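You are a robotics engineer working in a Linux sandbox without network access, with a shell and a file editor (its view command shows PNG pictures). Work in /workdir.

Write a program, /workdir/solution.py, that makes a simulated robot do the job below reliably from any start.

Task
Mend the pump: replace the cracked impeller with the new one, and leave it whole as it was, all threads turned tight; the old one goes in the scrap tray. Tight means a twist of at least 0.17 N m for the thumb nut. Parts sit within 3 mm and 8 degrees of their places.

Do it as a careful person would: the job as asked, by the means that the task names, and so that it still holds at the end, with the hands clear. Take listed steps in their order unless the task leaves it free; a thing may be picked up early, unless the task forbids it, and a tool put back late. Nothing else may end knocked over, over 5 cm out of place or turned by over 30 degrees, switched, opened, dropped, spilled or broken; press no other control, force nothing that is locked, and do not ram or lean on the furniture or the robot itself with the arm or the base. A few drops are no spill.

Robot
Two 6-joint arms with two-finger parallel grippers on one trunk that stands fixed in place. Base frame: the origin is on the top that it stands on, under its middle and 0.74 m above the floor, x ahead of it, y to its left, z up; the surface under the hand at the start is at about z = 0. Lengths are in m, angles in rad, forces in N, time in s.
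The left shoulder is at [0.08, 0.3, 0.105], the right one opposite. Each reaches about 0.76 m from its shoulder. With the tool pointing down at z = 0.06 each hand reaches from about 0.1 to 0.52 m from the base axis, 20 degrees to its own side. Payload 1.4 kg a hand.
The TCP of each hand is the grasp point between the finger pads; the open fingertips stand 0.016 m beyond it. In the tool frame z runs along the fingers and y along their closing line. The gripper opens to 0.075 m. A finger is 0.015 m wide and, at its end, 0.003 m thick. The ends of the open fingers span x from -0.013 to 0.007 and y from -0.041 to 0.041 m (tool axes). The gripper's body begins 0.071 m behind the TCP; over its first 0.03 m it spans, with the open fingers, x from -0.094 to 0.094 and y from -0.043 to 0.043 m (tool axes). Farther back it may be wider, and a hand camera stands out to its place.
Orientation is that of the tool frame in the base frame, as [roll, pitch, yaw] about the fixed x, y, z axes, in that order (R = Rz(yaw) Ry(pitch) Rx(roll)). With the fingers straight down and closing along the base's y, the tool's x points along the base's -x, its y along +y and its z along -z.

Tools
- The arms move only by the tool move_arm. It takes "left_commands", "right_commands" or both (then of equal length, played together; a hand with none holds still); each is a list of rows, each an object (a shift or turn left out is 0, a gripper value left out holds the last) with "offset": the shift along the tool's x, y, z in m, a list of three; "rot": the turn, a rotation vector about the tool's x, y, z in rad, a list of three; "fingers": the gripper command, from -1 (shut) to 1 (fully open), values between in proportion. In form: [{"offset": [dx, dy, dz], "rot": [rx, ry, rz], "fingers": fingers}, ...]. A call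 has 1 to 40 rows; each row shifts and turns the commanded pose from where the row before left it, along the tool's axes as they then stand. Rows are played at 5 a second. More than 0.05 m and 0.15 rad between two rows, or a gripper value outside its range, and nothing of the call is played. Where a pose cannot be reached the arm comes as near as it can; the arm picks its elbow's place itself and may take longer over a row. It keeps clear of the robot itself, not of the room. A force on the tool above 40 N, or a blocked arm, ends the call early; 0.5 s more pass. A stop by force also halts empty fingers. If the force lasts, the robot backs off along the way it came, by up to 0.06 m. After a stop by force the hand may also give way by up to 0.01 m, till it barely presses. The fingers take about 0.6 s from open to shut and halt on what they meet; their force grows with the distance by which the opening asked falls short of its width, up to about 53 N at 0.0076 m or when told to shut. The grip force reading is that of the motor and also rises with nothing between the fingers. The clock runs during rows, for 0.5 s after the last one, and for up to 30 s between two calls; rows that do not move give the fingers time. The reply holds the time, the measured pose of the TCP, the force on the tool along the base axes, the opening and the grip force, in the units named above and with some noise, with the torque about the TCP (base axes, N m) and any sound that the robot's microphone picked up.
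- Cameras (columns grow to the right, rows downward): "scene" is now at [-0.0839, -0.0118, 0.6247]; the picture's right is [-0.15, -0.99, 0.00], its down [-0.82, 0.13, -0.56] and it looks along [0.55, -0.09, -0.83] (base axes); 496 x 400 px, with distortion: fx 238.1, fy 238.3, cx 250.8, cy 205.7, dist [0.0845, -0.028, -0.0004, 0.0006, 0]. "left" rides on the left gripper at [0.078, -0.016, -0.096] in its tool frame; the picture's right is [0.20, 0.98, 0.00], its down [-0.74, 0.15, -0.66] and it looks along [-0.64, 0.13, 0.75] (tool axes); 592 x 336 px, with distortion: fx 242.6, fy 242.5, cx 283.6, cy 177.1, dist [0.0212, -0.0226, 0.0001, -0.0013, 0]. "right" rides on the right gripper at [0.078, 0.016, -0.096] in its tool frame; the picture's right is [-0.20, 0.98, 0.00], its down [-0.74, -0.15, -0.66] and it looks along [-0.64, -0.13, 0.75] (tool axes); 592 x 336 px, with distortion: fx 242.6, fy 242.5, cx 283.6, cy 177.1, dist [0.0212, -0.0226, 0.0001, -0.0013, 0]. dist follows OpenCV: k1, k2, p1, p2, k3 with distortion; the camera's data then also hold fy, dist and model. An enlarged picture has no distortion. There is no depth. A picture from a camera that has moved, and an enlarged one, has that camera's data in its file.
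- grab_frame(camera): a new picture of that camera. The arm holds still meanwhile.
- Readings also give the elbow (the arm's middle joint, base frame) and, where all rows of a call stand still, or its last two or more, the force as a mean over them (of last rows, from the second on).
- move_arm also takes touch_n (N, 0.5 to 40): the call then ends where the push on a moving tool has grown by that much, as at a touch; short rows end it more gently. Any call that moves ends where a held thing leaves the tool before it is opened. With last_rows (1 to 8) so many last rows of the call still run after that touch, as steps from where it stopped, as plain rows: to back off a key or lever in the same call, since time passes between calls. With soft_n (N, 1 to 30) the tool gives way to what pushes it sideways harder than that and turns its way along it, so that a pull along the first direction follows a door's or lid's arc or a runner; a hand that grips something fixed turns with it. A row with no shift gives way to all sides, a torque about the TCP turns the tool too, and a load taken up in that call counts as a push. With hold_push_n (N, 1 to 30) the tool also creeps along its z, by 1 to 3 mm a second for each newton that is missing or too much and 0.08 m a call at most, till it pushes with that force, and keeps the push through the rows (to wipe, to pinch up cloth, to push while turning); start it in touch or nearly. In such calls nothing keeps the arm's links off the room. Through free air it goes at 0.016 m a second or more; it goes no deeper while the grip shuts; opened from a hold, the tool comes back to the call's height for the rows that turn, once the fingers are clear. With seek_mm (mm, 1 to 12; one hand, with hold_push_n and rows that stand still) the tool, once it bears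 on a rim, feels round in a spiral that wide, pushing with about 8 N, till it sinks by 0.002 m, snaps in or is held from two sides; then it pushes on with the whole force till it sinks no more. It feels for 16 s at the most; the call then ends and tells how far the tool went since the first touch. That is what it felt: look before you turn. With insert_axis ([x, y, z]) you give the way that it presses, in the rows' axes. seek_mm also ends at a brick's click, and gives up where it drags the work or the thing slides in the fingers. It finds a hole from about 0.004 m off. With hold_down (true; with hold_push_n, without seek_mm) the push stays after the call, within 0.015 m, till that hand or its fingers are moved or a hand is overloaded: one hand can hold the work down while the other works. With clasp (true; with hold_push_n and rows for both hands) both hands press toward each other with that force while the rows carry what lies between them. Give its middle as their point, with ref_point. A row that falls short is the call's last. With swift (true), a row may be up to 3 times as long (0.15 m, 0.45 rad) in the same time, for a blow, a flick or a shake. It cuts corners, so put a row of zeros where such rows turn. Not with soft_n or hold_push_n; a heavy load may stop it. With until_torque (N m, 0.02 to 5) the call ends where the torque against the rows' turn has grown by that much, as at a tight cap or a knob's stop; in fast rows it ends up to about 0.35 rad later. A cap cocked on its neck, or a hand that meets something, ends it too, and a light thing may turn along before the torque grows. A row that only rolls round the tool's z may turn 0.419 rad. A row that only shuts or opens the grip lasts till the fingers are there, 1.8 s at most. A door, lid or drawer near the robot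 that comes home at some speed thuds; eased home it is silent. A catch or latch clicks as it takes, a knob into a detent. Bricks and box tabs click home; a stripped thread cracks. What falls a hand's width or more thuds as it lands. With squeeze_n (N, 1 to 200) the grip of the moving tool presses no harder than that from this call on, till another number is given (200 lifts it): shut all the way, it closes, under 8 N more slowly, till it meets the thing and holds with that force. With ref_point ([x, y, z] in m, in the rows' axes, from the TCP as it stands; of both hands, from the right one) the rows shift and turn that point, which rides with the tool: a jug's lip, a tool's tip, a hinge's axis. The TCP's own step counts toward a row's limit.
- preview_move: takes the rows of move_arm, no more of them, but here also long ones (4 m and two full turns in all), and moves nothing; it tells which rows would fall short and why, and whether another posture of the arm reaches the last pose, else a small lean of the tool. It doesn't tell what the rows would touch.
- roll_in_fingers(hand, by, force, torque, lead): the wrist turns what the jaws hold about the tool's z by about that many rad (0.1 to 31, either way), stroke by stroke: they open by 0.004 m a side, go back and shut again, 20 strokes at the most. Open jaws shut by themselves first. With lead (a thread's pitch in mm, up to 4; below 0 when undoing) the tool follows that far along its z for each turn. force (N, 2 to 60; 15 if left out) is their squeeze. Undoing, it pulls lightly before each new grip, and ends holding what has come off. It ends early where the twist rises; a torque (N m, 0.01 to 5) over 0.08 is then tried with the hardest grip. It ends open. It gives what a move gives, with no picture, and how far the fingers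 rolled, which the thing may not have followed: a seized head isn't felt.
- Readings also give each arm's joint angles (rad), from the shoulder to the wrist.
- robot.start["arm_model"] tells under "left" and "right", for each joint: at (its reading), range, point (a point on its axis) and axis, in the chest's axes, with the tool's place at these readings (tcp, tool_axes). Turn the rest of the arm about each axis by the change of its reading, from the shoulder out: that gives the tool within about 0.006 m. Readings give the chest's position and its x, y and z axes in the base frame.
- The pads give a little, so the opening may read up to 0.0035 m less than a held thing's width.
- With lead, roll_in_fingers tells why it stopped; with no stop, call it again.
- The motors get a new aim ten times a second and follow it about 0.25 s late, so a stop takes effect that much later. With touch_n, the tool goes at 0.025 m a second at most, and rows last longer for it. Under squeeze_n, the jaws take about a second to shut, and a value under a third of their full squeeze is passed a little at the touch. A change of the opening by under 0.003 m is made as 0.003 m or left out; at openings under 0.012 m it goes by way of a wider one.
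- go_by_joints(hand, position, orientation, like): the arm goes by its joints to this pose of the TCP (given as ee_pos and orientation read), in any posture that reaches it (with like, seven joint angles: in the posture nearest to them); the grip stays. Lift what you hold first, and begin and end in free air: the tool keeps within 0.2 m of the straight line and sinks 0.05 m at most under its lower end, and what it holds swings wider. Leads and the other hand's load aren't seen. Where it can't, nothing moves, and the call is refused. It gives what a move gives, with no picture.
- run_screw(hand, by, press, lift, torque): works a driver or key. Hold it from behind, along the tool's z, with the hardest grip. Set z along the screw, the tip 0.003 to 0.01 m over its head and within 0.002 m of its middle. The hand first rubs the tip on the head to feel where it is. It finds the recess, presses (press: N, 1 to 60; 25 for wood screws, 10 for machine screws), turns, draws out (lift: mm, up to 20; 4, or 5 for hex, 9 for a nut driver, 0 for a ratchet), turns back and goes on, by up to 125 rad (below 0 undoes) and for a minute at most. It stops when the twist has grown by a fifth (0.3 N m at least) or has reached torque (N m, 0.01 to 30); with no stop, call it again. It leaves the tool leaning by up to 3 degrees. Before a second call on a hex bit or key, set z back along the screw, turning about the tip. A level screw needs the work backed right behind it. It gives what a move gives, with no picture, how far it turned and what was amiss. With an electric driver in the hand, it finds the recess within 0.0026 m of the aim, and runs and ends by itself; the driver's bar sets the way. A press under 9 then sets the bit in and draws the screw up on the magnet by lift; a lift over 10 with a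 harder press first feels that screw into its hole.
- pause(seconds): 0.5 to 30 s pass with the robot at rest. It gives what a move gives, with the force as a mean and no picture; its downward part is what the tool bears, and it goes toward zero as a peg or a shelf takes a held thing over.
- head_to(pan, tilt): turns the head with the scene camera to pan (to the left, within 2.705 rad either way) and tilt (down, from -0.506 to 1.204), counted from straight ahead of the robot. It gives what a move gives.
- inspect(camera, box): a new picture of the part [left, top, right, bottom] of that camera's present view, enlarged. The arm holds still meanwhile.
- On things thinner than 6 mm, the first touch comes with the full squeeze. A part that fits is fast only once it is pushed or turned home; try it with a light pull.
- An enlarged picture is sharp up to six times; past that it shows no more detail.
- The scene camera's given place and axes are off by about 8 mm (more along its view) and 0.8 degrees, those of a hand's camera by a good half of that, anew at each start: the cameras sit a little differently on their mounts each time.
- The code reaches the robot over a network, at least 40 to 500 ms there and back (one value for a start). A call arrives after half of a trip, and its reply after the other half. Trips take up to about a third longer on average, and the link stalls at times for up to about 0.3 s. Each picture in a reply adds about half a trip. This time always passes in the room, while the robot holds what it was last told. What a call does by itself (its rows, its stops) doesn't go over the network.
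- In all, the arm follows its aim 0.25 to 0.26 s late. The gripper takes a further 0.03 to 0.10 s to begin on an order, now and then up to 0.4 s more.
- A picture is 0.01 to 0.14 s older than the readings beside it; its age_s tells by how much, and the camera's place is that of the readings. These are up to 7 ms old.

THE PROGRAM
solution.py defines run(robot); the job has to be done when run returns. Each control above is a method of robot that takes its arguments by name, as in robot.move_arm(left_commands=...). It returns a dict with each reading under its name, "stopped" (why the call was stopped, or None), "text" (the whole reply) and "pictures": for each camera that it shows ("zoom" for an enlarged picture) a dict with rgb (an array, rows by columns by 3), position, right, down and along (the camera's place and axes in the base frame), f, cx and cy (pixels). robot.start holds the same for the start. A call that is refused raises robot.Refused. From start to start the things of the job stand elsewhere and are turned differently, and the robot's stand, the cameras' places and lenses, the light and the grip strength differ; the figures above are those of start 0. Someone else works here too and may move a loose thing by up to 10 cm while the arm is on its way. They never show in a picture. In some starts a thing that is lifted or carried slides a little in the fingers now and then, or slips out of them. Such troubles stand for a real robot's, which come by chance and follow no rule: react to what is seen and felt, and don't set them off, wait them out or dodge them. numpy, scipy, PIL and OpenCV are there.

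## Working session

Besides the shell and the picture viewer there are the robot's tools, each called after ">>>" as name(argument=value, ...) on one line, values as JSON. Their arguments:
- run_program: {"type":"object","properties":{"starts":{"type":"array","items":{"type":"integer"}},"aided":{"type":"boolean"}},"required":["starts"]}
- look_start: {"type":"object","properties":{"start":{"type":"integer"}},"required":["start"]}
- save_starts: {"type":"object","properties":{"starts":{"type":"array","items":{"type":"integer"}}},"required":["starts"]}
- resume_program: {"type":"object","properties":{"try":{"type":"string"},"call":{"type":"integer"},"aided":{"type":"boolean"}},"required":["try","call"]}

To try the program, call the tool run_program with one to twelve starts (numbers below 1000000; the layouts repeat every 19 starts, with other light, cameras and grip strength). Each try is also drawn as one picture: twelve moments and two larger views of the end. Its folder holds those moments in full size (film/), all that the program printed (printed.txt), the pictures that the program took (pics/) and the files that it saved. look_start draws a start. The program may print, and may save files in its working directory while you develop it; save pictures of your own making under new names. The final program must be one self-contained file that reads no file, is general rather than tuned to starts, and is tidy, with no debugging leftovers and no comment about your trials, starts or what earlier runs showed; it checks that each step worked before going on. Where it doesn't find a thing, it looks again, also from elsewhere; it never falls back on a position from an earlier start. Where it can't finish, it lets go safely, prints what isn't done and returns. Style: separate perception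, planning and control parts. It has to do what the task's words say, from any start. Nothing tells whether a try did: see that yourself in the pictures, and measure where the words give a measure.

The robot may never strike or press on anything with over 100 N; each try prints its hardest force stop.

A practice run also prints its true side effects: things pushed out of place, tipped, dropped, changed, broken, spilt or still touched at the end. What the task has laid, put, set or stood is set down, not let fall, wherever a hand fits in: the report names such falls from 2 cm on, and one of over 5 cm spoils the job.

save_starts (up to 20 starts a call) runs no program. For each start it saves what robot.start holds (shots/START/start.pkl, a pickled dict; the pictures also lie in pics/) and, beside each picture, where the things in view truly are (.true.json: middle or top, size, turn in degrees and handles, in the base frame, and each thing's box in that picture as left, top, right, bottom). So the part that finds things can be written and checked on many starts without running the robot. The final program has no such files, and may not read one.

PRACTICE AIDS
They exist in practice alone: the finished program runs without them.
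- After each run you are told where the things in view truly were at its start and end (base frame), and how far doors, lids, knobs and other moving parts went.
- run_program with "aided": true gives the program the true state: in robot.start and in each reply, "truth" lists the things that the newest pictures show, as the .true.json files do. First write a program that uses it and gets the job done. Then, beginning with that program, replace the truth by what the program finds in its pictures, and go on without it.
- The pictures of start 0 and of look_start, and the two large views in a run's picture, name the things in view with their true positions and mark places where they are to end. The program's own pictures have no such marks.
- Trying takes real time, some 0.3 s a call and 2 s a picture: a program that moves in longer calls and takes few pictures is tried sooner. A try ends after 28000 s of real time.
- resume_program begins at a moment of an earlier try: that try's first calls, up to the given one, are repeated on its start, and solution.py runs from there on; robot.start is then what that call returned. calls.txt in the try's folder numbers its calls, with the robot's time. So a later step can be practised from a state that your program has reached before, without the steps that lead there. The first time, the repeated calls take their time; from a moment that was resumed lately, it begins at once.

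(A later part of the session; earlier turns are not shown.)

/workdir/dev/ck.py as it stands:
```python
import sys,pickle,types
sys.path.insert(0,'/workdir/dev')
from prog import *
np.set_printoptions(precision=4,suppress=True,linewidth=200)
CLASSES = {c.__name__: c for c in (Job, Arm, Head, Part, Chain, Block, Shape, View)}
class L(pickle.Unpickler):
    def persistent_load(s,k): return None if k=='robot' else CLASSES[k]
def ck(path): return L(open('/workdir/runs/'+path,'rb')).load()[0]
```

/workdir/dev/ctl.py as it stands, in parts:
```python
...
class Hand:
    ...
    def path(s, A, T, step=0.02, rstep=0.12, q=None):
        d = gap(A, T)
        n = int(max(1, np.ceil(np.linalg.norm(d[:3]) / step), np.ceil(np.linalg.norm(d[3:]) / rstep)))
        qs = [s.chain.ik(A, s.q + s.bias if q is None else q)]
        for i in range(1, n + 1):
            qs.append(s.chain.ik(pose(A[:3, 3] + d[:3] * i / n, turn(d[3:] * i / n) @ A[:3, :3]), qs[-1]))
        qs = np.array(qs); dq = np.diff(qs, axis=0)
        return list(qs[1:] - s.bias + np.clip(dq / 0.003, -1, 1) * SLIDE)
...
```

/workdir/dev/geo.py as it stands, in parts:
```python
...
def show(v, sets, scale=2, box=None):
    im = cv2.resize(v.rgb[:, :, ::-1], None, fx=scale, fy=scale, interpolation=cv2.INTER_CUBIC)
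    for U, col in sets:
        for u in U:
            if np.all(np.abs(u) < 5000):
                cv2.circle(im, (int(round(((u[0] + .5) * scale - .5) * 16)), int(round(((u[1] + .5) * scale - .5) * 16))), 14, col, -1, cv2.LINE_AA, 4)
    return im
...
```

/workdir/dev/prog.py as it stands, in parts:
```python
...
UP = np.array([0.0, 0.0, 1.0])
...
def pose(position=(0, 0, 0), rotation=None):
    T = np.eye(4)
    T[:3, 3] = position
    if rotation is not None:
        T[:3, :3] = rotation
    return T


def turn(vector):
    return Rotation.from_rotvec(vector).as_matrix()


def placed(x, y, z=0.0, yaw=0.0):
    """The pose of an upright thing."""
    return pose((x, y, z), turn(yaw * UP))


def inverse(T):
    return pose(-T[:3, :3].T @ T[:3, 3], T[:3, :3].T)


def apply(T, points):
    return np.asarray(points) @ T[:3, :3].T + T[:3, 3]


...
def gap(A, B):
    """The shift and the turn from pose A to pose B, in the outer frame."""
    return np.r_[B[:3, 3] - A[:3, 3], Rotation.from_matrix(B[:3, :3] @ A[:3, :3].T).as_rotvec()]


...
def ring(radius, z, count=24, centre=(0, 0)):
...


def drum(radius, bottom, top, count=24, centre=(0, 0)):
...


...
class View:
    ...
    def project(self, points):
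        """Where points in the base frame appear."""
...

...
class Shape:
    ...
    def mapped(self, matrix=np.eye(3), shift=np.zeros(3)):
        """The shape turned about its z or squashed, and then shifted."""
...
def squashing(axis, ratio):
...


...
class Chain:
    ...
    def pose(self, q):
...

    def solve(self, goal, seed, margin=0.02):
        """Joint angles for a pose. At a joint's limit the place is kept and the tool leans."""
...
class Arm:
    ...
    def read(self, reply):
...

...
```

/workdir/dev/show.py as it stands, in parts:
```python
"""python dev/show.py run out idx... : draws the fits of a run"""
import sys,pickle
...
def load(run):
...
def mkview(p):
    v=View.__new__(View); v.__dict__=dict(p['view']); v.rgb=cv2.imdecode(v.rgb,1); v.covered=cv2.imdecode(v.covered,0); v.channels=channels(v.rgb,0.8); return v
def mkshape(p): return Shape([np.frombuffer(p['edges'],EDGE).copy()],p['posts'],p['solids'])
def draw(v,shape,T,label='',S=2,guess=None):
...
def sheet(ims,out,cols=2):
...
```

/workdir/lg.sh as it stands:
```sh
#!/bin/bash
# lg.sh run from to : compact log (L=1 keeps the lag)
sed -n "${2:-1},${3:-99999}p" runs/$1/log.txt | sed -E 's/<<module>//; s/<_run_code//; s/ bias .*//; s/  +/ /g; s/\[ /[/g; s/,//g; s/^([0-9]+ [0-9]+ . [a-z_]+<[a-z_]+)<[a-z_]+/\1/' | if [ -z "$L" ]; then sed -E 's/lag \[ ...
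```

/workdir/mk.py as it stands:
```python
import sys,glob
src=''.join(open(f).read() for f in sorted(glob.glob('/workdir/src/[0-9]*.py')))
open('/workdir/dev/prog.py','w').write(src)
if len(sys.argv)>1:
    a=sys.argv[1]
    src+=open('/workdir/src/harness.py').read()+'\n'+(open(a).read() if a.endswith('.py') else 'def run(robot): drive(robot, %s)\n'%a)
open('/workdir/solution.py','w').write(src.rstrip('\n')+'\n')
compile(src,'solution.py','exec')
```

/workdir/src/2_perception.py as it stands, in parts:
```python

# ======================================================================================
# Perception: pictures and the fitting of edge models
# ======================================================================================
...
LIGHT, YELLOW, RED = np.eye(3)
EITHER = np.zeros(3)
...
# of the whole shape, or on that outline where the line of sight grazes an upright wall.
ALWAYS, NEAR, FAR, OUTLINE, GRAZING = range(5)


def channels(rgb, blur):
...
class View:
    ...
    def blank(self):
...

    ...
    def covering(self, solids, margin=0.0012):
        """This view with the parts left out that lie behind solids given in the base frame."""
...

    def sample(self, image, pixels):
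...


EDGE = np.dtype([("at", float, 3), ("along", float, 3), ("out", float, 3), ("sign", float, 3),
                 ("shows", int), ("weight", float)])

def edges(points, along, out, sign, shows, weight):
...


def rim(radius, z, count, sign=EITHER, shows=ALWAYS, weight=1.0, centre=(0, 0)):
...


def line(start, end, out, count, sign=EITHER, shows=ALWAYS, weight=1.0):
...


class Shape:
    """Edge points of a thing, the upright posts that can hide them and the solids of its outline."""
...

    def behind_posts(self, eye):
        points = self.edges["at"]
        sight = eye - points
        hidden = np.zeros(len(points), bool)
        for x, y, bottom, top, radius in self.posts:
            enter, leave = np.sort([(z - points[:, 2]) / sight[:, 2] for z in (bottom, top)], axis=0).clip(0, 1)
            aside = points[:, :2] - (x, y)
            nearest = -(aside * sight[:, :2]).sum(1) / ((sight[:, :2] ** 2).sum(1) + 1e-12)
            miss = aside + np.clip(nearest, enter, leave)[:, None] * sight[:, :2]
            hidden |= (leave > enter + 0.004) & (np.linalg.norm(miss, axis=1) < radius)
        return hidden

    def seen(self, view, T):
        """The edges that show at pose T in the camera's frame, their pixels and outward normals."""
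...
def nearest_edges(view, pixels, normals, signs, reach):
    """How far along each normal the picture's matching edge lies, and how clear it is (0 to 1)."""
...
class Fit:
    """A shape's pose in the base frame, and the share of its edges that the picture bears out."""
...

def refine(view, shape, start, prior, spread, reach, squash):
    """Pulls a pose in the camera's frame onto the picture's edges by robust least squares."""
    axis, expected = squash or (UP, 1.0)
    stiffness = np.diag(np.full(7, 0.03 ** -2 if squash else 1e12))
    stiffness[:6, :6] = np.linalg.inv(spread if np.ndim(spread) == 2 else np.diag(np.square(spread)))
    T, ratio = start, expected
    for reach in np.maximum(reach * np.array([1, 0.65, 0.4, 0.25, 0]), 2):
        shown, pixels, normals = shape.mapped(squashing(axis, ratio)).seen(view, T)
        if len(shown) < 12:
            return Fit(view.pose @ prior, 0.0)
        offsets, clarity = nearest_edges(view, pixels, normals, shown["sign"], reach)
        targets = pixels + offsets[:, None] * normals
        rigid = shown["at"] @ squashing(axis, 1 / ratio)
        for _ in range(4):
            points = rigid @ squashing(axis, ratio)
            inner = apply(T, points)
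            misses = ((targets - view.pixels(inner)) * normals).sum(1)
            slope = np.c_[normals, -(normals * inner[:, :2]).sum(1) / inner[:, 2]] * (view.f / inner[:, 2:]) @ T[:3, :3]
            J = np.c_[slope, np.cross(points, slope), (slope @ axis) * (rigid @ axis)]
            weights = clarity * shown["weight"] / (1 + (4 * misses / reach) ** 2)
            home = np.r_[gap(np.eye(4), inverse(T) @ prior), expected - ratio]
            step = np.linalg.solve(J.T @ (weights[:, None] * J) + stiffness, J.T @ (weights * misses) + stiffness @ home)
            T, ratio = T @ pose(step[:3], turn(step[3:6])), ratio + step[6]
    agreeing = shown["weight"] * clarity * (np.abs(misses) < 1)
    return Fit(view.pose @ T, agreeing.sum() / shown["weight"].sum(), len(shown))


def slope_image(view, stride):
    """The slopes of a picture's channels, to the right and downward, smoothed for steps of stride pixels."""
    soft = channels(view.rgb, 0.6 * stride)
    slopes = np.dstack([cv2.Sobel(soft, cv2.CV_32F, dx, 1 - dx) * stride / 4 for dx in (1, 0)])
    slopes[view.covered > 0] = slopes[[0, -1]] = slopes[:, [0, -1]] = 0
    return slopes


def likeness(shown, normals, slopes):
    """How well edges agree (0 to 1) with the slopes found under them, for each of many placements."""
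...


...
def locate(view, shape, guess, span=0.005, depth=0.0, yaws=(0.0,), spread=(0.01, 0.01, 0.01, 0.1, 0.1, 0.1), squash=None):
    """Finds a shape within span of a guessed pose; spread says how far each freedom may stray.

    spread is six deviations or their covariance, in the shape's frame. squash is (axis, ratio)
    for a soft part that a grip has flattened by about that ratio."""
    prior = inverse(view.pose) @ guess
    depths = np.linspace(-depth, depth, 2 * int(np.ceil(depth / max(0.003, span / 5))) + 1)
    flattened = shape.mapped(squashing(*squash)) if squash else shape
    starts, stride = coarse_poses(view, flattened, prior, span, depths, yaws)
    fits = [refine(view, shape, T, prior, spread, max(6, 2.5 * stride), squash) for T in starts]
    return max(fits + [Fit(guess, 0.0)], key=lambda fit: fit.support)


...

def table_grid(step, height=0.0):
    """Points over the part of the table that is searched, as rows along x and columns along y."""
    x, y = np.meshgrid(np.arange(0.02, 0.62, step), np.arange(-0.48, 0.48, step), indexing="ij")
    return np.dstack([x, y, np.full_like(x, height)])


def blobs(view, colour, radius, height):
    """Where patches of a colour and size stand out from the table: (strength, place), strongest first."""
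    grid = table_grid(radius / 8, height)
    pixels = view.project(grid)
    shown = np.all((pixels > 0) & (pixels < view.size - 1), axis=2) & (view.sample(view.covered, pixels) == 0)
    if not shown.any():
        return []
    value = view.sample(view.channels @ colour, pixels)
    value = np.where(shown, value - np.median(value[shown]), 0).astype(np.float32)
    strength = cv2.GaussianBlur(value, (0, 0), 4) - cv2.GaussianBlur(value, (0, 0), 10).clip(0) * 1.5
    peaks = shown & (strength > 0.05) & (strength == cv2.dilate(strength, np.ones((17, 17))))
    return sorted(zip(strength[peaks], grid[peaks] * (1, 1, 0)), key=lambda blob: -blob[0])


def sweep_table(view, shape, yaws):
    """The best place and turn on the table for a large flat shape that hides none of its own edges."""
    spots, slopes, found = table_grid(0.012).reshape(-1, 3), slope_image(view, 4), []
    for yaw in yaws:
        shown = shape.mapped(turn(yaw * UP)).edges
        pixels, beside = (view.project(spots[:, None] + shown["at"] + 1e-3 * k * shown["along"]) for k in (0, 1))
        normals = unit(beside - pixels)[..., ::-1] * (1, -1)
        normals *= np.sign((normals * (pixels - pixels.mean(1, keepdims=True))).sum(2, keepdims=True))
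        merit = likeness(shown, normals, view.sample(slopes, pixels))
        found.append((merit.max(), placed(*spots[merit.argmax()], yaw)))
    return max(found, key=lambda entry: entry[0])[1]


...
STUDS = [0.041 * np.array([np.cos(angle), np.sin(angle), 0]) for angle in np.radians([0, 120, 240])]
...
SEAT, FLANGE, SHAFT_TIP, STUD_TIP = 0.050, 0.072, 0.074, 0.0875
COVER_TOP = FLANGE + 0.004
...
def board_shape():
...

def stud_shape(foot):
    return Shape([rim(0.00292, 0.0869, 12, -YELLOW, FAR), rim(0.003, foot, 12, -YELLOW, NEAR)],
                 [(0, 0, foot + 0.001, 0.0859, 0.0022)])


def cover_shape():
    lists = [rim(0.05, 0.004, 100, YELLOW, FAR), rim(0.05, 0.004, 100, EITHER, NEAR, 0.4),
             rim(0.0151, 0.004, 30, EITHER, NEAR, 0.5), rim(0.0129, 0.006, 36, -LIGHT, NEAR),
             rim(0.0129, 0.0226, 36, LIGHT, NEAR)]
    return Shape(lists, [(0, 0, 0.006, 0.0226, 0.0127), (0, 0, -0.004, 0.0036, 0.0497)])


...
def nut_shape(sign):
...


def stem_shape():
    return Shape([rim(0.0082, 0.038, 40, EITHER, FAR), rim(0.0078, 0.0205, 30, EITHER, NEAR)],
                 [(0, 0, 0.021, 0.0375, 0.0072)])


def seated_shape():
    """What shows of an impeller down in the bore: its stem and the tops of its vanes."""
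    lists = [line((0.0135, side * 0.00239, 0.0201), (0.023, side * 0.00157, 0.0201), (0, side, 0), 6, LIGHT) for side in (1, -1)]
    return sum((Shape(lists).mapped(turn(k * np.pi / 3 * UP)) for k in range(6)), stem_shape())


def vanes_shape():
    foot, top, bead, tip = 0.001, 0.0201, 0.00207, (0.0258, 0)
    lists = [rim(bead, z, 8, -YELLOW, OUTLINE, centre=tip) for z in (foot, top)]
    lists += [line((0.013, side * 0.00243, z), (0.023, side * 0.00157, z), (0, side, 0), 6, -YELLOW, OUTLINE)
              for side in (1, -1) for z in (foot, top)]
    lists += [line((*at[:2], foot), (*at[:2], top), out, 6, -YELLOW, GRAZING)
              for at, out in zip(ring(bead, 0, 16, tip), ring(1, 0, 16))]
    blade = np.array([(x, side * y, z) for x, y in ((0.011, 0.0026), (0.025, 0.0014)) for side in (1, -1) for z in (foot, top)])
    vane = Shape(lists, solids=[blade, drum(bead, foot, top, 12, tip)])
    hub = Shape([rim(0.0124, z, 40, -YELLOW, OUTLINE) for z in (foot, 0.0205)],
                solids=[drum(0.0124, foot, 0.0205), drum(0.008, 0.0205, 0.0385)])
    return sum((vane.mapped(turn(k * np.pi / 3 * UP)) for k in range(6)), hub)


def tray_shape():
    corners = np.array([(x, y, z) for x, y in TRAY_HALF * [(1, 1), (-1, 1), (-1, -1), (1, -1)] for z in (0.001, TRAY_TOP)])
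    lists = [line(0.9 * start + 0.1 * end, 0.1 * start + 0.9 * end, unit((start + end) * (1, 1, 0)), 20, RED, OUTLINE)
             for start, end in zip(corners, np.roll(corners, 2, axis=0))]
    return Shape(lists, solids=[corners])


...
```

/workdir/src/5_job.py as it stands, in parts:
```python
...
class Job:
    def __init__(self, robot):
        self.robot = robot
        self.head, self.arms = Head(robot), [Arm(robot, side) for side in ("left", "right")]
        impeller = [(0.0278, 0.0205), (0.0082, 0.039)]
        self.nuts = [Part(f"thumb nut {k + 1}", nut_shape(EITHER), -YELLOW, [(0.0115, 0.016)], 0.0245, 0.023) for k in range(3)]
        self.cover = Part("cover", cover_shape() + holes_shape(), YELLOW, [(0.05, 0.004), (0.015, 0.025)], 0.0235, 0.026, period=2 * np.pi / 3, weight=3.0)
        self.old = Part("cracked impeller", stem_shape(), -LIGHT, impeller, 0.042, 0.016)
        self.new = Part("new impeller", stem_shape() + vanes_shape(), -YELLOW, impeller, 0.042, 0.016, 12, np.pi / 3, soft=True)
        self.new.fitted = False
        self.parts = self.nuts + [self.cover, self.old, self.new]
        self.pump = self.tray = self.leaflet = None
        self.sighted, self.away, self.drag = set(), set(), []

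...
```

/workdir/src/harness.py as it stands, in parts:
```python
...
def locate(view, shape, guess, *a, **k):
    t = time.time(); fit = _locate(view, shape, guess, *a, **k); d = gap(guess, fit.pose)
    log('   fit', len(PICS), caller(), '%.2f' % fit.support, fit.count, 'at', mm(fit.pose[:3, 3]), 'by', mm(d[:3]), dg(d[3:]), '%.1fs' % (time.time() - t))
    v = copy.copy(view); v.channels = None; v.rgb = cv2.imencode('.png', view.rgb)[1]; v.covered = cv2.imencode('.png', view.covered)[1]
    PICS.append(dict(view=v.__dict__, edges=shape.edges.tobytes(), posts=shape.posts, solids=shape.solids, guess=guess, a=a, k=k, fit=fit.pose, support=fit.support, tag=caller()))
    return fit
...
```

View /tmp/a.png

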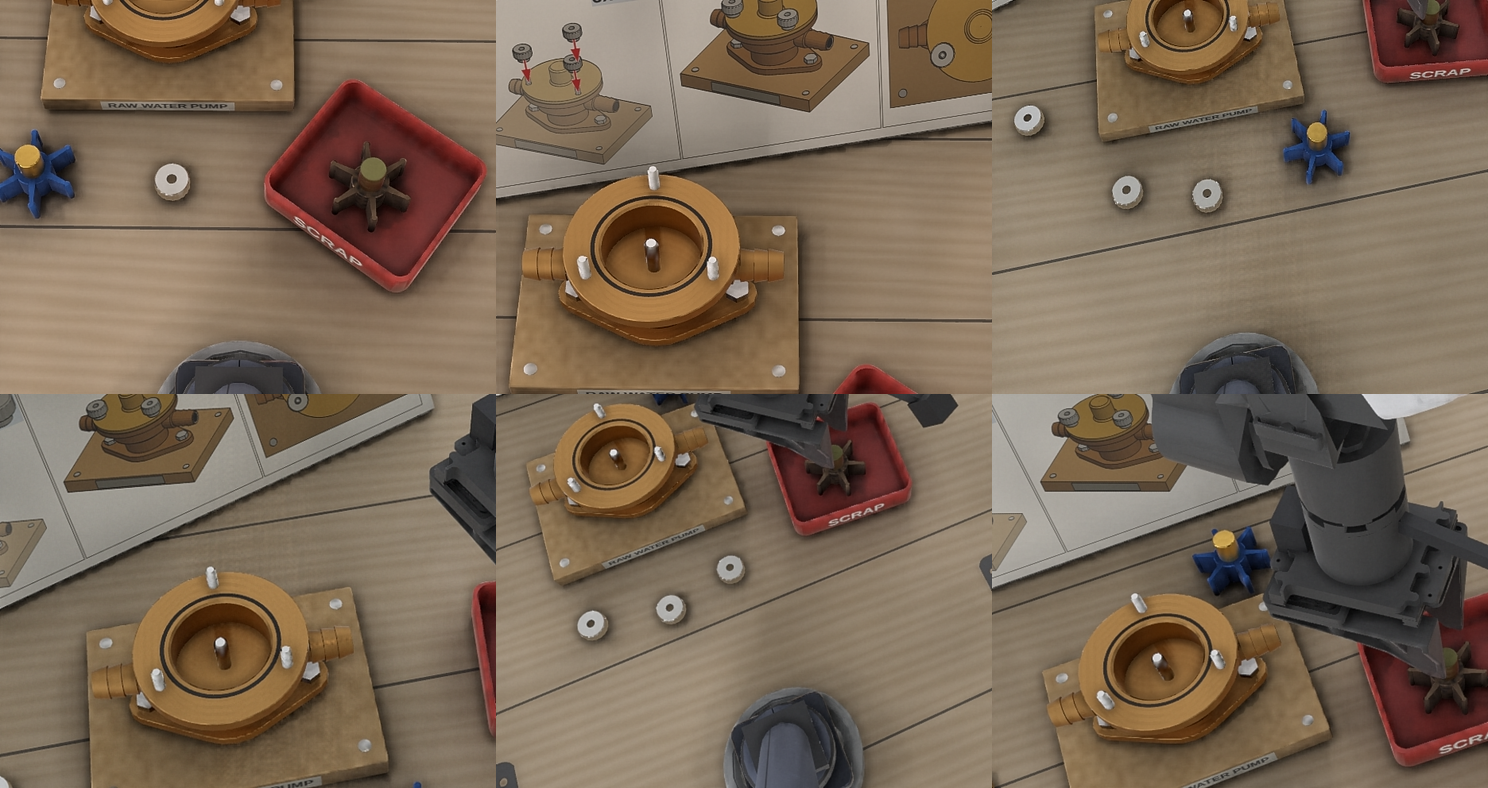

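```bash
cd /workdir && for s in 4 11 16; do n=$(grep -n "STEP 6" runs/024_start$s/log.txt | cut -d: -f1); m=$(grep -n "STEP 7" runs/024_start$s/log.txt | cut -d: -f1); W=150 ./lg.sh 024_start$s $n $m | grep -v "settle<\|corrected" | grep -A11 -m1 "fit.*pick_up" | grep -v "travel<pick\|move<come"; W=150 ./lg.sh 024_start$s $n $m | grep "regard_grip" | head -3; done
```

```text
 fit 37 pick_up<put_in<fit_new 0.96 181 at [172.1 136.4 -1.6] by [-0.2 -2.1 -1.5] [0.3 0.4 -0.2] 0.8s
 fit 38 pick_up<put_in<fit_new 0.93 164 at [172.2 136.5 -1.0] by [0.1 0.1 0.6] [-0.0 -0.0 -0.1] 0.1s
 T new impeller (0.166 0.136 0.019) 3.0 0
238 422 l shut<close_on [170.5 138.3 42.4] [-0.2 0.1] roll -0.00 f [1.0 -0.5 1.1] mz 0.04 w 0.012
 T new impeller (0.164 0.138 0.035) 3.0 0
239 424 l move<pick_up [168.9 140.7 57.6] [-0.3 0.2] roll -0.00 f [-0.3 0.9 -1.8] mz 0.01 w 0.0118 part [170.1 138.7 14.2]
 T new impeller (0.277 0.053 0.106) 89.0 0
240 427 l travel<mate [281.1 53.8 127.5] [-0.2 0.4] roll 1.36 f [1.2 -1.6 0.2] mz -0.05 w 0.0118 part [283.3 55.3 84.2]
 fit 39 sight_pump<hover<mate 0.82 214 at [285.3 54.2 0.2] by [0.6 0.7 0.2] [0.2 0.2 0.1] 0.0s
 fit 40 regard_grip<hover<mate 0.85 115 at [282.0 54.8 84.7] by [-0.4 -0.2 0.6] [-1.1 0.6 -0.8] 0.0s
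 fit 42 regard_grip<hover<mate 0.83 116 at [284.5 56.8 73.5] by [0.3 0.3 -0.7] [-0.3 -0.7 -0.1] 0.0s
 fit 44 regard_grip<hover<mate 0.86 116 at [283.4 55.2 73.8] by [0.2 0.2 -0.5] [-0.3 0.1 0.1] 0.0s
 fit 40 pick_up<put_in<fit_new 0.91 185 at [175.8 -75.9 -2.3] by [1.2 0.1 -2.2] [-0.6 0.2 0.1] 0.8s
 fit 41 pick_up<put_in<fit_new 0.89 180 at [176.5 -76.3 -2.0] by [0.7 -0.4 0.3] [0.1 -0.0 -0.5] 0.1s
 T new impeller (0.176 -0.085 0.02) 95.0 0
230 387 r shut<close_on [176.2 -75.5 40.1] [-0.2 0.2] roll 0.00 f [0.2 0.8 1.0] mz -0.03 w 0.0133
 T new impeller (0.175 -0.087 0.032) 95.0 0
231 388 r move<pick_up [175.2 -77.3 53.2] [-0.4 -0.0] roll 0.00 f [-0.6 0.7 -2.0] mz 0.01 w 0.0118 part [174.6 -77.8 11.1]
 T new impeller (0.278 0.002 0.106) 91.0 1
232 392 r travel<mate [279.1 10.8 125.9] [-0.1 1.0] roll 0.08 f [0.1 0.6 0.8] mz -0.03 w 0.0118 part [278.8 11.0 83.7]
 fit 42 sight_pump<hover<mate 0.79 210 at [280.4 9.5 -0.1] by [2.0 -1.1 -0.1] [0.1 -0.1 -0.3] 0.0s
 fit 43 regard_grip<hover<mate 0.82 119 at [277.5 12.0 83.7] by [0.6 -0.1 -0.1] [-0.1 0.6 0.2] 0.0s
 fit 43 regard_grip<hover<mate 0.82 119 at [277.5 12.0 83.7] by [0.6 -0.1 -0.1] [-0.1 0.6 0.2] 0.0s
 fit 45 regard_grip<hover<mate 0.82 118 at [279.5 10.6 74.8] by [0.1 0.2 0.2] [0.6 -0.3 0.2] 0.0s
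 fit 40 pick_up<put_in<fit_new 0.93 182 at [376.7 -9.5 -2.5] by [-1.5 -3.1 -2.4] [0.5 -0.1 -0.0] 0.8s
 fit 41 pick_up<put_in<fit_new 0.88 162 at [376.1 -12.0 -2.1] by [-0.6 -2.6 0.4] [-0.1 -0.3 -0.3] 0.1s
 T new impeller (0.381 -0.011 0.019) -168.0 0
232 388 l shut<close_on [373.6 -9.4 36.9] [-0.0 0.7] roll -0.57 f [-1.4 2.5 0.0] mz -0.06 w 0.013
 T new impeller (0.38 -0.01 0.031) -168.0 0
233 389 l move<pick_up [372.8 -8.1 47.9] [0.1 0.8] roll -0.57 f [-1.8 2.8 -1.2] mz 0.01 w 0.0124 part [373.6 -11.1 8.9]
 T new impeller (0.278 0.053 0.104) -90.0 0
234 393 l travel<mate [272.5 55.1 121.2] [-0.4 -0.1] roll 0.90 f [1.9 -2.8 0.9] mz 0.0 w 0.0124 part [275.8 55.1 82.2]
 fit 42 sight_pump<hover<mate 0.87 210 at [276.1 54.8 -0.4] by [-0.6 -1.2 -0.4] [0.2 -0.1 0.2] 0.0s
 fit 43 regard_grip<hover<mate 0.88 113 at [275.2 56.8 82.8] by [-1.2 0.3 0.2] [-0.5 1.1 0.8] 0.0s
 fit 45 regard_grip<hover<mate 0.92 117 at [277.7 57.0 76.0] by [0.0 -0.1 -0.1] [-0.1 0.0 0.0] 0.0s
 fit 47 regard_grip<hover<mate 0.91 117 at [277.9 55.8 74.7] by [0.0 0.0 -0.0] [0.0 0.2 0.1] 0.0s
```

```bash
cd /workdir && for s in 4 11 16; do W=150 ./lg.sh 024_start$s | grep -B6 "fit [0-9]* fit_new" | grep -v corrected; done; python - <<'EOF'
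import sys; sys.path.insert(0,'dev')
from show import *
ims=[]
for r,k in (('024_start16',41),('024_start16',45),('024_start11',41),('024_start11',45)):
    p=load(r)[k]; v=mkview(p); sh=mkshape(p)
    if p['k'].get('squash'): sh=sh.mapped(squashing(*p['k']['squash']))
    im=draw(v,sh,p['fit'],'',S=3); c=((v.project(apply(p['fit'],.02*UP))+.5)*3).astype(int)
    ims.append(im[max(c[1]-300,0):c[1]+230,max(c[0]-400,0):c[0]+400])
sheet(ims,'/tmp/a.png',2)
EOF
```

```text
361 569 l slide<put_in [281.4 53.8 83.2] [-0.1 1.2] roll 1.37 f [0.4 3.9 26.3] mz 0.05 w 0.0143 part [284.0 56.8 39.4]
362 570 l relax<slide [282.1 52.2 90.1] [0.3 0.1] roll 1.37 f [1.2 -0.2 5.7] mz -0.03 w 0.0146 part [285.1 54.3 46.3]
363 571 l let_go<put_in [282.4 52.3 91.1] [0.5 -0.0] roll 1.37 f [0.4 -0.8 1.1] mz -0.02 w 0.0364
364 572 l move<put_in [280.1 55.0 111.9] [0.3 0.2] roll 1.37 f [-0.7 -1.3 0.0] mz -0.03 w 0.0364
 fit 65 sight_pump<fit_new 0.87 281 at [284.3 53.6 0.0] by [-0.4 0.0 0.0] [0.1 -0.0 -0.1] 0.0s
 fit 66 fit_new 0.90 92 at [284.8 53.7 49.8] by [0.1 0.2 3.5] [-0.3 0.2 0.1] 0.0s
259 423 r slide<put_in [277.8 11.4 80.0] [0.4 0.4] roll 0.07 f [-2.4 -2.1 27.9] mz 0.04 w 0.0144 part [278.5 11.2 37.9]
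260 424 r relax<slide [278.2 11.7 88.0] [1.1 1.0] roll 0.07 f [-3.3 -6.2 -0.4] mz 0.06 w 0.0144 part [279.4 12.0 45.9]
261 425 r let_go<put_in [278.7 12.4 88.7] [1.1 1.2] roll 0.07 f [0.3 1.4 0.5] mz -0.02 w 0.0355
262 426 r move<put_in [278.7 11.7 108.5] [0.9 1.0] roll 0.08 f [0.6 2.7 0.5] mz 0.01 w 0.0355
 fit 46 sight_pump<fit_new 0.86 282 at [278.2 10.3 0.3] by [-0.3 -0.2 0.3] [-0.0 0.0 0.0] 0.0s
 fit 47 fit_new 0.91 101 at [278.6 10.6 50.7] by [0.1 0.0 4.7] [0.0 0.0 -1.3] 0.0s
269 432 l slide<put_in [273.1 57.3 78.2] [0.9 0.8] roll 0.90 f [1.2 0.9 29.5] mz -0.01 w 0.0149 part [276.1 58.2 39.3]
270 433 l relax<slide [274.6 56.7 86.2] [1.5 -0.2] roll 0.90 f [1.1 0.1 4.5] mz -0.04 w 0.0149 part [278.0 56.9 47.3]
271 434 l let_go<put_in [274.8 55.8 87.2] [1.7 -0.4] roll 0.90 f [-0.1 -1.2 0.5] mz 0.0 w 0.0359
272 435 l move<put_in [272.7 56.4 106.1] [1.1 0.2] roll 0.91 f [0.9 1.0 -1.0] mz -0.03 w 0.0359
 fit 48 sight_pump<fit_new 0.90 277 at [276.3 56.1 0.3] by [-0.4 0.1 0.3] [0.1 0.0 0.0] 0.0s
 fit 49 fit_new 0.85 96 at [276.9 55.9 50.2] by [0.2 -0.0 2.9] [-0.0 -0.3 -0.3] 0.0s
```

View /tmp/a.png

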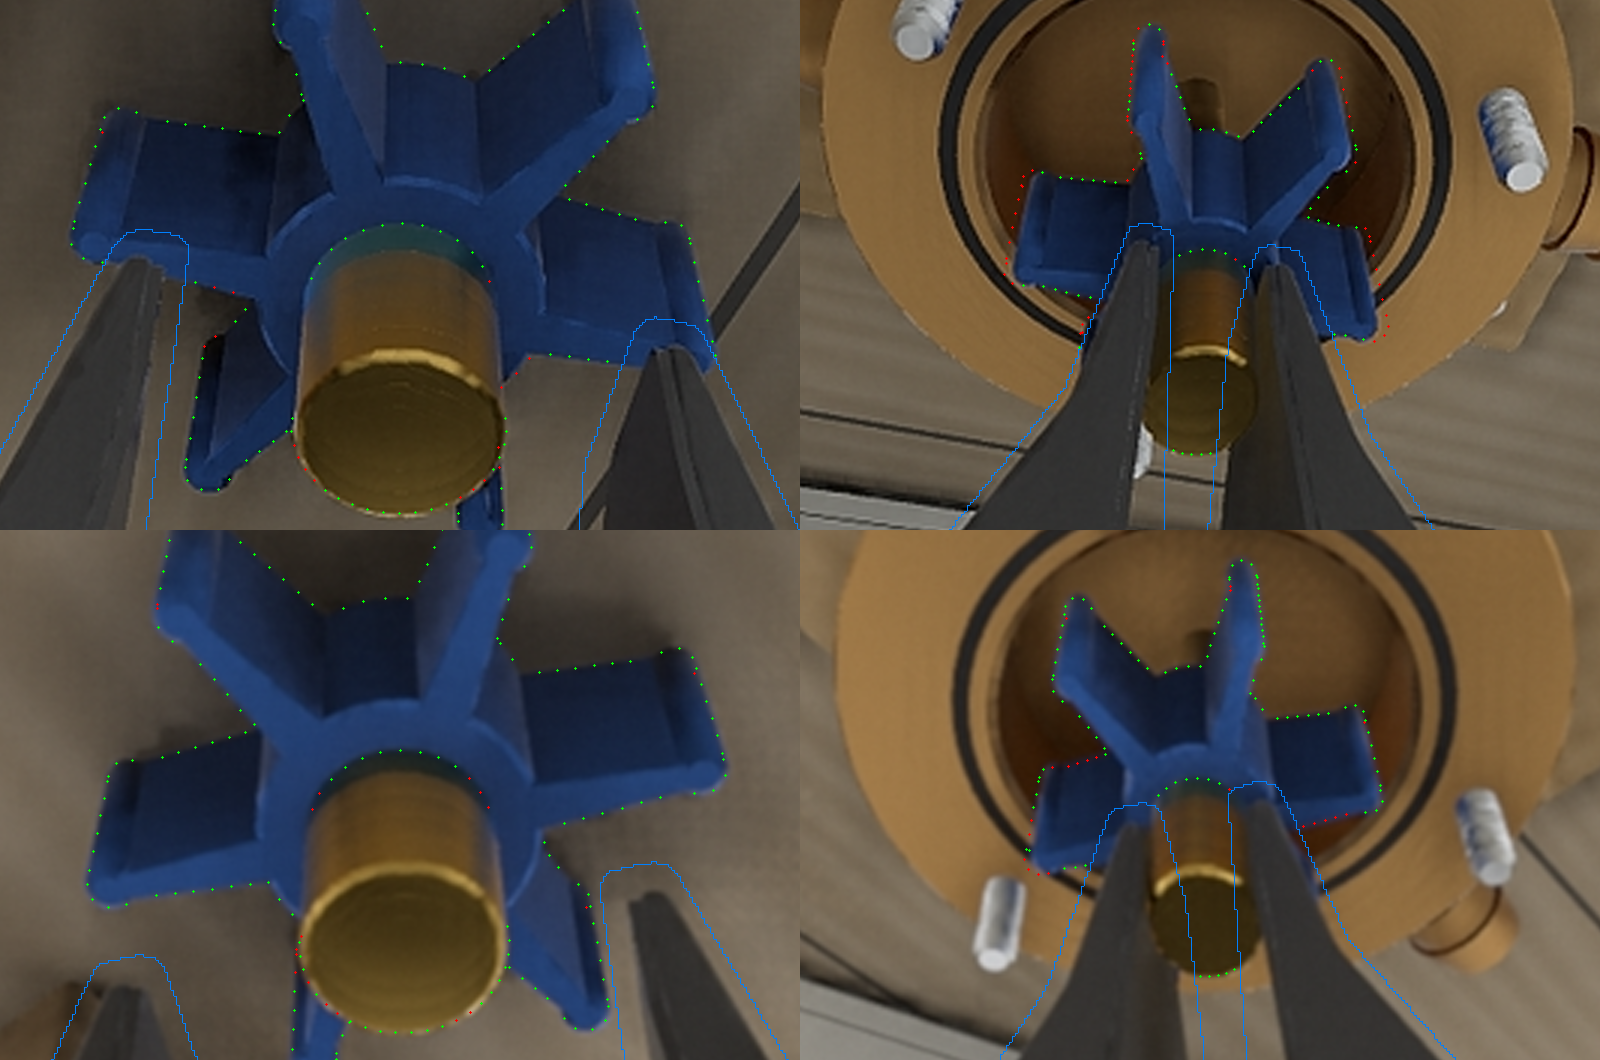

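```bash
cd /workdir && cp -r src /tmp/src_026 && python - <<'EOF'
s=open('src/2_perception.py').read()
def rep(a,b):
    global s
    assert s.count(a)==1,(s.count(a),a)
    s=s.replace(a,b)
rep('''                 ("shows", int), ("weight", float)])''','''                 ("shows", int), ("weight", float), ("loose", bool)])''')
rep('''    def behind_posts(self, eye):''','''    def loosened(self):
        """The shape as a piece that has some play, at right angles to z, in a larger one."""
        shape = self.mapped()
        shape.edges["loose"] = True
        return shape

    def deformed(self, matrix, play):
        """The shape squashed, with its loose piece shifted."""
        shape = self.mapped(matrix)
        shape.edges["at"] += np.outer(shape.edges["loose"], play)
        return shape

    def behind_posts(self, eye):''')
a=s.index('def refine('); b=s.index('def slope_image(')
s=s[:a]+'''def refine(view, shape, start, prior, spread, reach, squash):
    """Pulls a pose in the camera's frame onto the picture's edges by robust least squares."""
    axis, expected = squash or (UP, 1.0)
    stiffness = np.diag([0.0] * 6 + [0.03 ** -2 if squash else 1e12] + [0.001 ** -2] * 2)
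    stiffness[:6, :6] = np.linalg.inv(spread if np.ndim(spread) == 2 else np.diag(np.square(spread)))
    T, ratio, play = start, expected, np.zeros(3)
    for reach in np.maximum(reach * np.array([1, 0.8, 0.6, 0.4, 0.25, 0]), 2):
        shown, pixels, normals = shape.deformed(squashing(axis, ratio), play).seen(view, T)
        if len(shown) < 12:
            return Fit(view.pose @ prior, 0.0)
        offsets, clarity = nearest_edges(view, pixels, normals, shown["sign"], reach)
        targets, loose = pixels + offsets[:, None] * normals, shown["loose"][:, None]
        rigid = (shown["at"] - loose * play) @ squashing(axis, 1 / ratio)
        for _ in range(4):
            points = rigid @ squashing(axis, ratio) + loose * play
            inner = apply(T, points)
            misses = ((targets - view.pixels(inner)) * normals).sum(1)
            slope = np.c_[normals, -(normals * inner[:, :2]).sum(1) / inner[:, 2]] * (view.f / inner[:, 2:]) @ T[:3, :3]
            J = np.c_[slope, np.cross(points, slope), (slope @ axis) * (rigid @ axis), loose * slope[:, :2]]
            weights = clarity * shown["weight"] / (1 + (4 * misses / reach) ** 2)
            home = np.r_[gap(np.eye(4), inverse(T) @ prior), expected - ratio, -play[:2]]
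            step = np.linalg.solve(J.T @ (weights[:, None] * J) + stiffness, J.T @ (weights * misses) + stiffness @ home)
            T, ratio, play = T @ pose(step[:3], turn(step[3:6])), ratio + step[6], play + np.r_[step[7:], 0]
    agreeing = shown["weight"] * clarity * (np.abs(misses) < 1)
    return Fit(view.pose @ T, agreeing.sum() / shown["weight"].sum(), len(shown))


'''+s[b:]
rep('''    fits = [refine(view, shape, T, prior, spread, max(6, 2.5 * stride), squash) for T in starts]''',
'''    reach = max(12 if shape.edges["loose"].any() else 6, 2.5 * stride)
    fits = [refine(view, shape, T, prior, spread, reach, squash) for T in starts]''')
a=s.index('def stud_shape('); b=s.index('def cover_shape(')
s=s[:a]+'''def wall(radius, bottom, top, count, sign, centre=(0, 0)):
    """Upright lines round a drum, of which those at its sides show."""
    return np.concatenate([line((*at[:2], bottom), (*at[:2], top), out, count, sign, GRAZING)
                           for at, out in zip(ring(radius, 0, 16, centre), ring(1, 0, 16))])


def stud_shape(foot):
    lists = [rim(0.00292, 0.0869, 12, -YELLOW, FAR), wall(0.003, foot + 0.001, 0.0865, 8, -YELLOW)]
    return Shape(lists + [rim(0.003, foot, 12, -YELLOW, NEAR)] * (foot == FLANGE), [(0, 0, foot + 0.001, 0.0859, 0.0022)])


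'''+s[b:]
a=s.index('def stem_shape('); b=s.index('def tray_shape(')
s=s[:a]+'''def stem_shape():
    return Shape([rim(0.0081, 0.0378, 40, EITHER, FAR), rim(0.0077, 0.0205, 30, EITHER, NEAR)],
                 [(0, 0, 0.021, 0.0373, 0.0071)])


def six_vanes(vane):
    return sum((vane.mapped(turn(k * np.pi / 3 * UP)) for k in range(6)), stem_shape())


def seated_shape():
    """What shows of an impeller down in the bore: its stem and the tops of its vanes."""
    return six_vanes(Shape(line((0.0135, side * 0.00235, 0.0201), (0.0227, side * 0.00155, 0.0201), (0, side, 0), 6, LIGHT)
                           for side in (1, -1)))


def impeller_shape(sign):
    foot, top, bead, tip = 0.00125, 0.0201, 0.00204, (0.02546, 0)
    lists = [rim(bead, z, 8, sign, OUTLINE, centre=tip) for z in (foot, top)] + [wall(bead, foot, top, 6, sign, tip)]
    lists += [line((0.0128, side * 0.0024, z), (0.0227, side * 0.00155, z), (0, side, 0), 6, sign, OUTLINE)
              for side in (1, -1) for z in (foot, top)]
    blade = np.array([(x, side * y, z) for x, y in ((0.011, 0.00255), (0.0247, 0.0014)) for side in (1, -1) for z in (foot, top)])
    hub = Shape([rim(0.01224, z, 40, sign, OUTLINE) for z in (foot, 0.0205)],
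                solids=[drum(0.01224, foot, 0.0205), drum(0.0079, 0.0205, 0.0383)])
    return hub + six_vanes(Shape(lists, solids=[blade, drum(bead, foot, top, 12, tip)]))


'''+s[b:]
a=s.index('def table_grid('); b=s.index('def blobs(')
s=s[:a]+'''def grid(low, high, step, height):
    """Points over a level rectangle, as rows along x and columns along y."""
    x, y = np.meshgrid(*(np.arange(start, end, step) for start, end in zip(low, high)), indexing="ij")
    return np.dstack([x, y, np.full_like(x, height)])


'''+s[b:]
rep('''    grid = table_grid(radius / 8, height)
    pixels = view.project(grid)''','''    spots = grid(*TABLE, radius / 8, height)
    pixels = view.project(spots)''')
rep('grid[peaks] * (1, 1, 0)','spots[peaks] * (1, 1, 0)')
a=s.index('def sweep_table('); b=s.index('# ======================================================================================\n# Perception: the shapes')
s=s[:a]+'''def sweep_grid(view, shape, spots, yaws, count):
    """The few best upright poses for a shape among a grid of spots and some turns, with their merits."""
    step, spots = np.linalg.norm(spots[0, 1] - spots[0, 0]), spots.reshape(-1, 3)
    off_centre = np.abs(view.project(spots) / view.size - 0.5).max(1)
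    if off_centre.min() > 0.45:
        return []
    middle, spots = spots[off_centre.argmin()], spots[off_centre < 0.5]
    slopes = slope_image(view, max(1.5, step * view.f / np.linalg.norm(middle - view.pose[:3, 3])))
    bare = copy.copy(view)
    bare.covered, merits = view.blank(), np.zeros((len(yaws), len(spots)))
    for row, yaw in zip(merits, yaws):
        shown, _, normals = shape.mapped(turn(yaw * UP)).seen(bare, inverse(view.pose) @ pose(middle))
        thinning = len(shown) // 70 + 1
        shown, normals = shown[::thinning], normals[::thinning]
        if len(shown):
            row[:] = likeness(shown, normals, view.sample(slopes, view.project(spots[:, None] + shown["at"])))
    found = []
    for _ in range(count):
        turned, at = np.unravel_index(merits.argmax(), merits.shape)
        found.append((merits[turned, at], placed(*spots[at], yaws[turned])))
        merits[:, np.linalg.norm(spots - spots[at], axis=1) < 0.018] = 0
    return found


'''+s[b:]
rep('''ALWAYS, NEAR, FAR, OUTLINE, GRAZING = range(5)
''','''ALWAYS, NEAR, FAR, OUTLINE, GRAZING = range(5)
TABLE = (0.02, -0.48), (0.62, 0.48)  # corners of the part of the table that is searched
''')
open('src/2_perception.py','w').write(s)
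s=open('src/5_job.py').read()
rep("stem_shape() + vanes_shape()","impeller_shape(-YELLOW)")
open('src/5_job.py','w').write(s)
s=open('dev/show.py').read()
rep("def mkshape(p): return Shape([np.frombuffer(p['edges'],EDGE).copy()],p['posts'],p['solids'])",
"""OLD=np.dtype([(n,EDGE[n]) for n in EDGE.names[:-1]])
def mkshape(p):
    if 'loose' in p: e=np.frombuffer(p['edges'],EDGE).copy()
    else:
        o=np.frombuffer(p['edges'],OLD); e=np.zeros(len(o),EDGE)
        for n in OLD.names: e[n]=o[n]
    return Shape([e],p['posts'],p['solids'])""")
open('dev/show.py','w').write(s)
s=open('src/harness.py').read()
rep("PICS.append(dict(","PICS.append(dict(loose=1, ")
open('src/harness.py','w').write(s)
EOF
python mk.py && cat > /tmp/t1.py <<'EOF'
import sys; sys.path.insert(0,'dev')
from show import *
from ck import ck
np.set_printoptions(precision=1,suppress=True)
job=ck('024_start16/ck_8.pkl'); P=load('026_start16')
shape=board_shape()+cover_shape().mapped(shift=FLANGE*UP).loosened()+nut_shape(-YELLOW).mapped(shift=STUDS[0]+COVER_TOP*UP)
for s in STUDS[1:]: shape+=stud_shape(COVER_TOP).mapped(shift=s)
ims=[]
for k in range(2,22,2):
    p=P[k]; v=mkview(P[k+1]); nut=P[k+1]['fit']
    v=v.covering([apply(nut,d) for d in (drum(.0085,0,.005),drum(.012,.005,.0165))],.0005)
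    f=locate(v,shape,p['guess'],*p['a'],**p['k'])
    d=apply(f.pose,STUDS[1]+STUD_TIP*UP)-apply(p['fit'],STUDS[1]+STUD_TIP*UP)
    print(k,'%.2f %.2f'%(p['support'],f.support),f.count,'stud moved',d*1000,np.degrees(gap(p['fit'],f.pose)[3:]))
    if k in (2,14): ims.append(draw(v,shape,f.pose,S=1.5))
sheet(ims,'/tmp/a.png',2)
EOF
python /tmp/t1.py
```

```text
2 0.71 0.78 231 stud moved [-0.   0.5  0. ] [ 0.2  0.  -1.3]
4 0.73 0.78 236 stud moved [ 1.2  1.5 -0.3] [ 0.1  0.2 -0.7]
6 0.72 0.79 217 stud moved [ 0.2  0.7 -0.1] [ 0.2 -0.  -1.1]
8 0.73 0.75 227 stud moved [ 0.9  0.9 -0. ] [ 0.2 -0.1 -0.8]
10 0.67 0.76 248 stud moved [ 0.6  1.5 -0.2] [ 0.3 -0.1 -0.8]
12 0.62 0.71 217 stud moved [-0.5 -1.3  0.6] [-0.5  0.2  0.4]
14 0.60 0.71 217 stud moved [ 0.2  1.3 -0.5] [-0.2  0.2 -0.2]
16 0.63 0.74 216 stud moved [0.4 0.7 0.4] [-0.3  0.1 -0.1]
18 0.61 0.70 224 stud moved [0.  0.6 0.2] [-0.1  0.2 -0.2]
20 0.65 0.75 209 stud moved [ 0.4  0.8 -0.3] [-0.3  0.2 -0.3]
```

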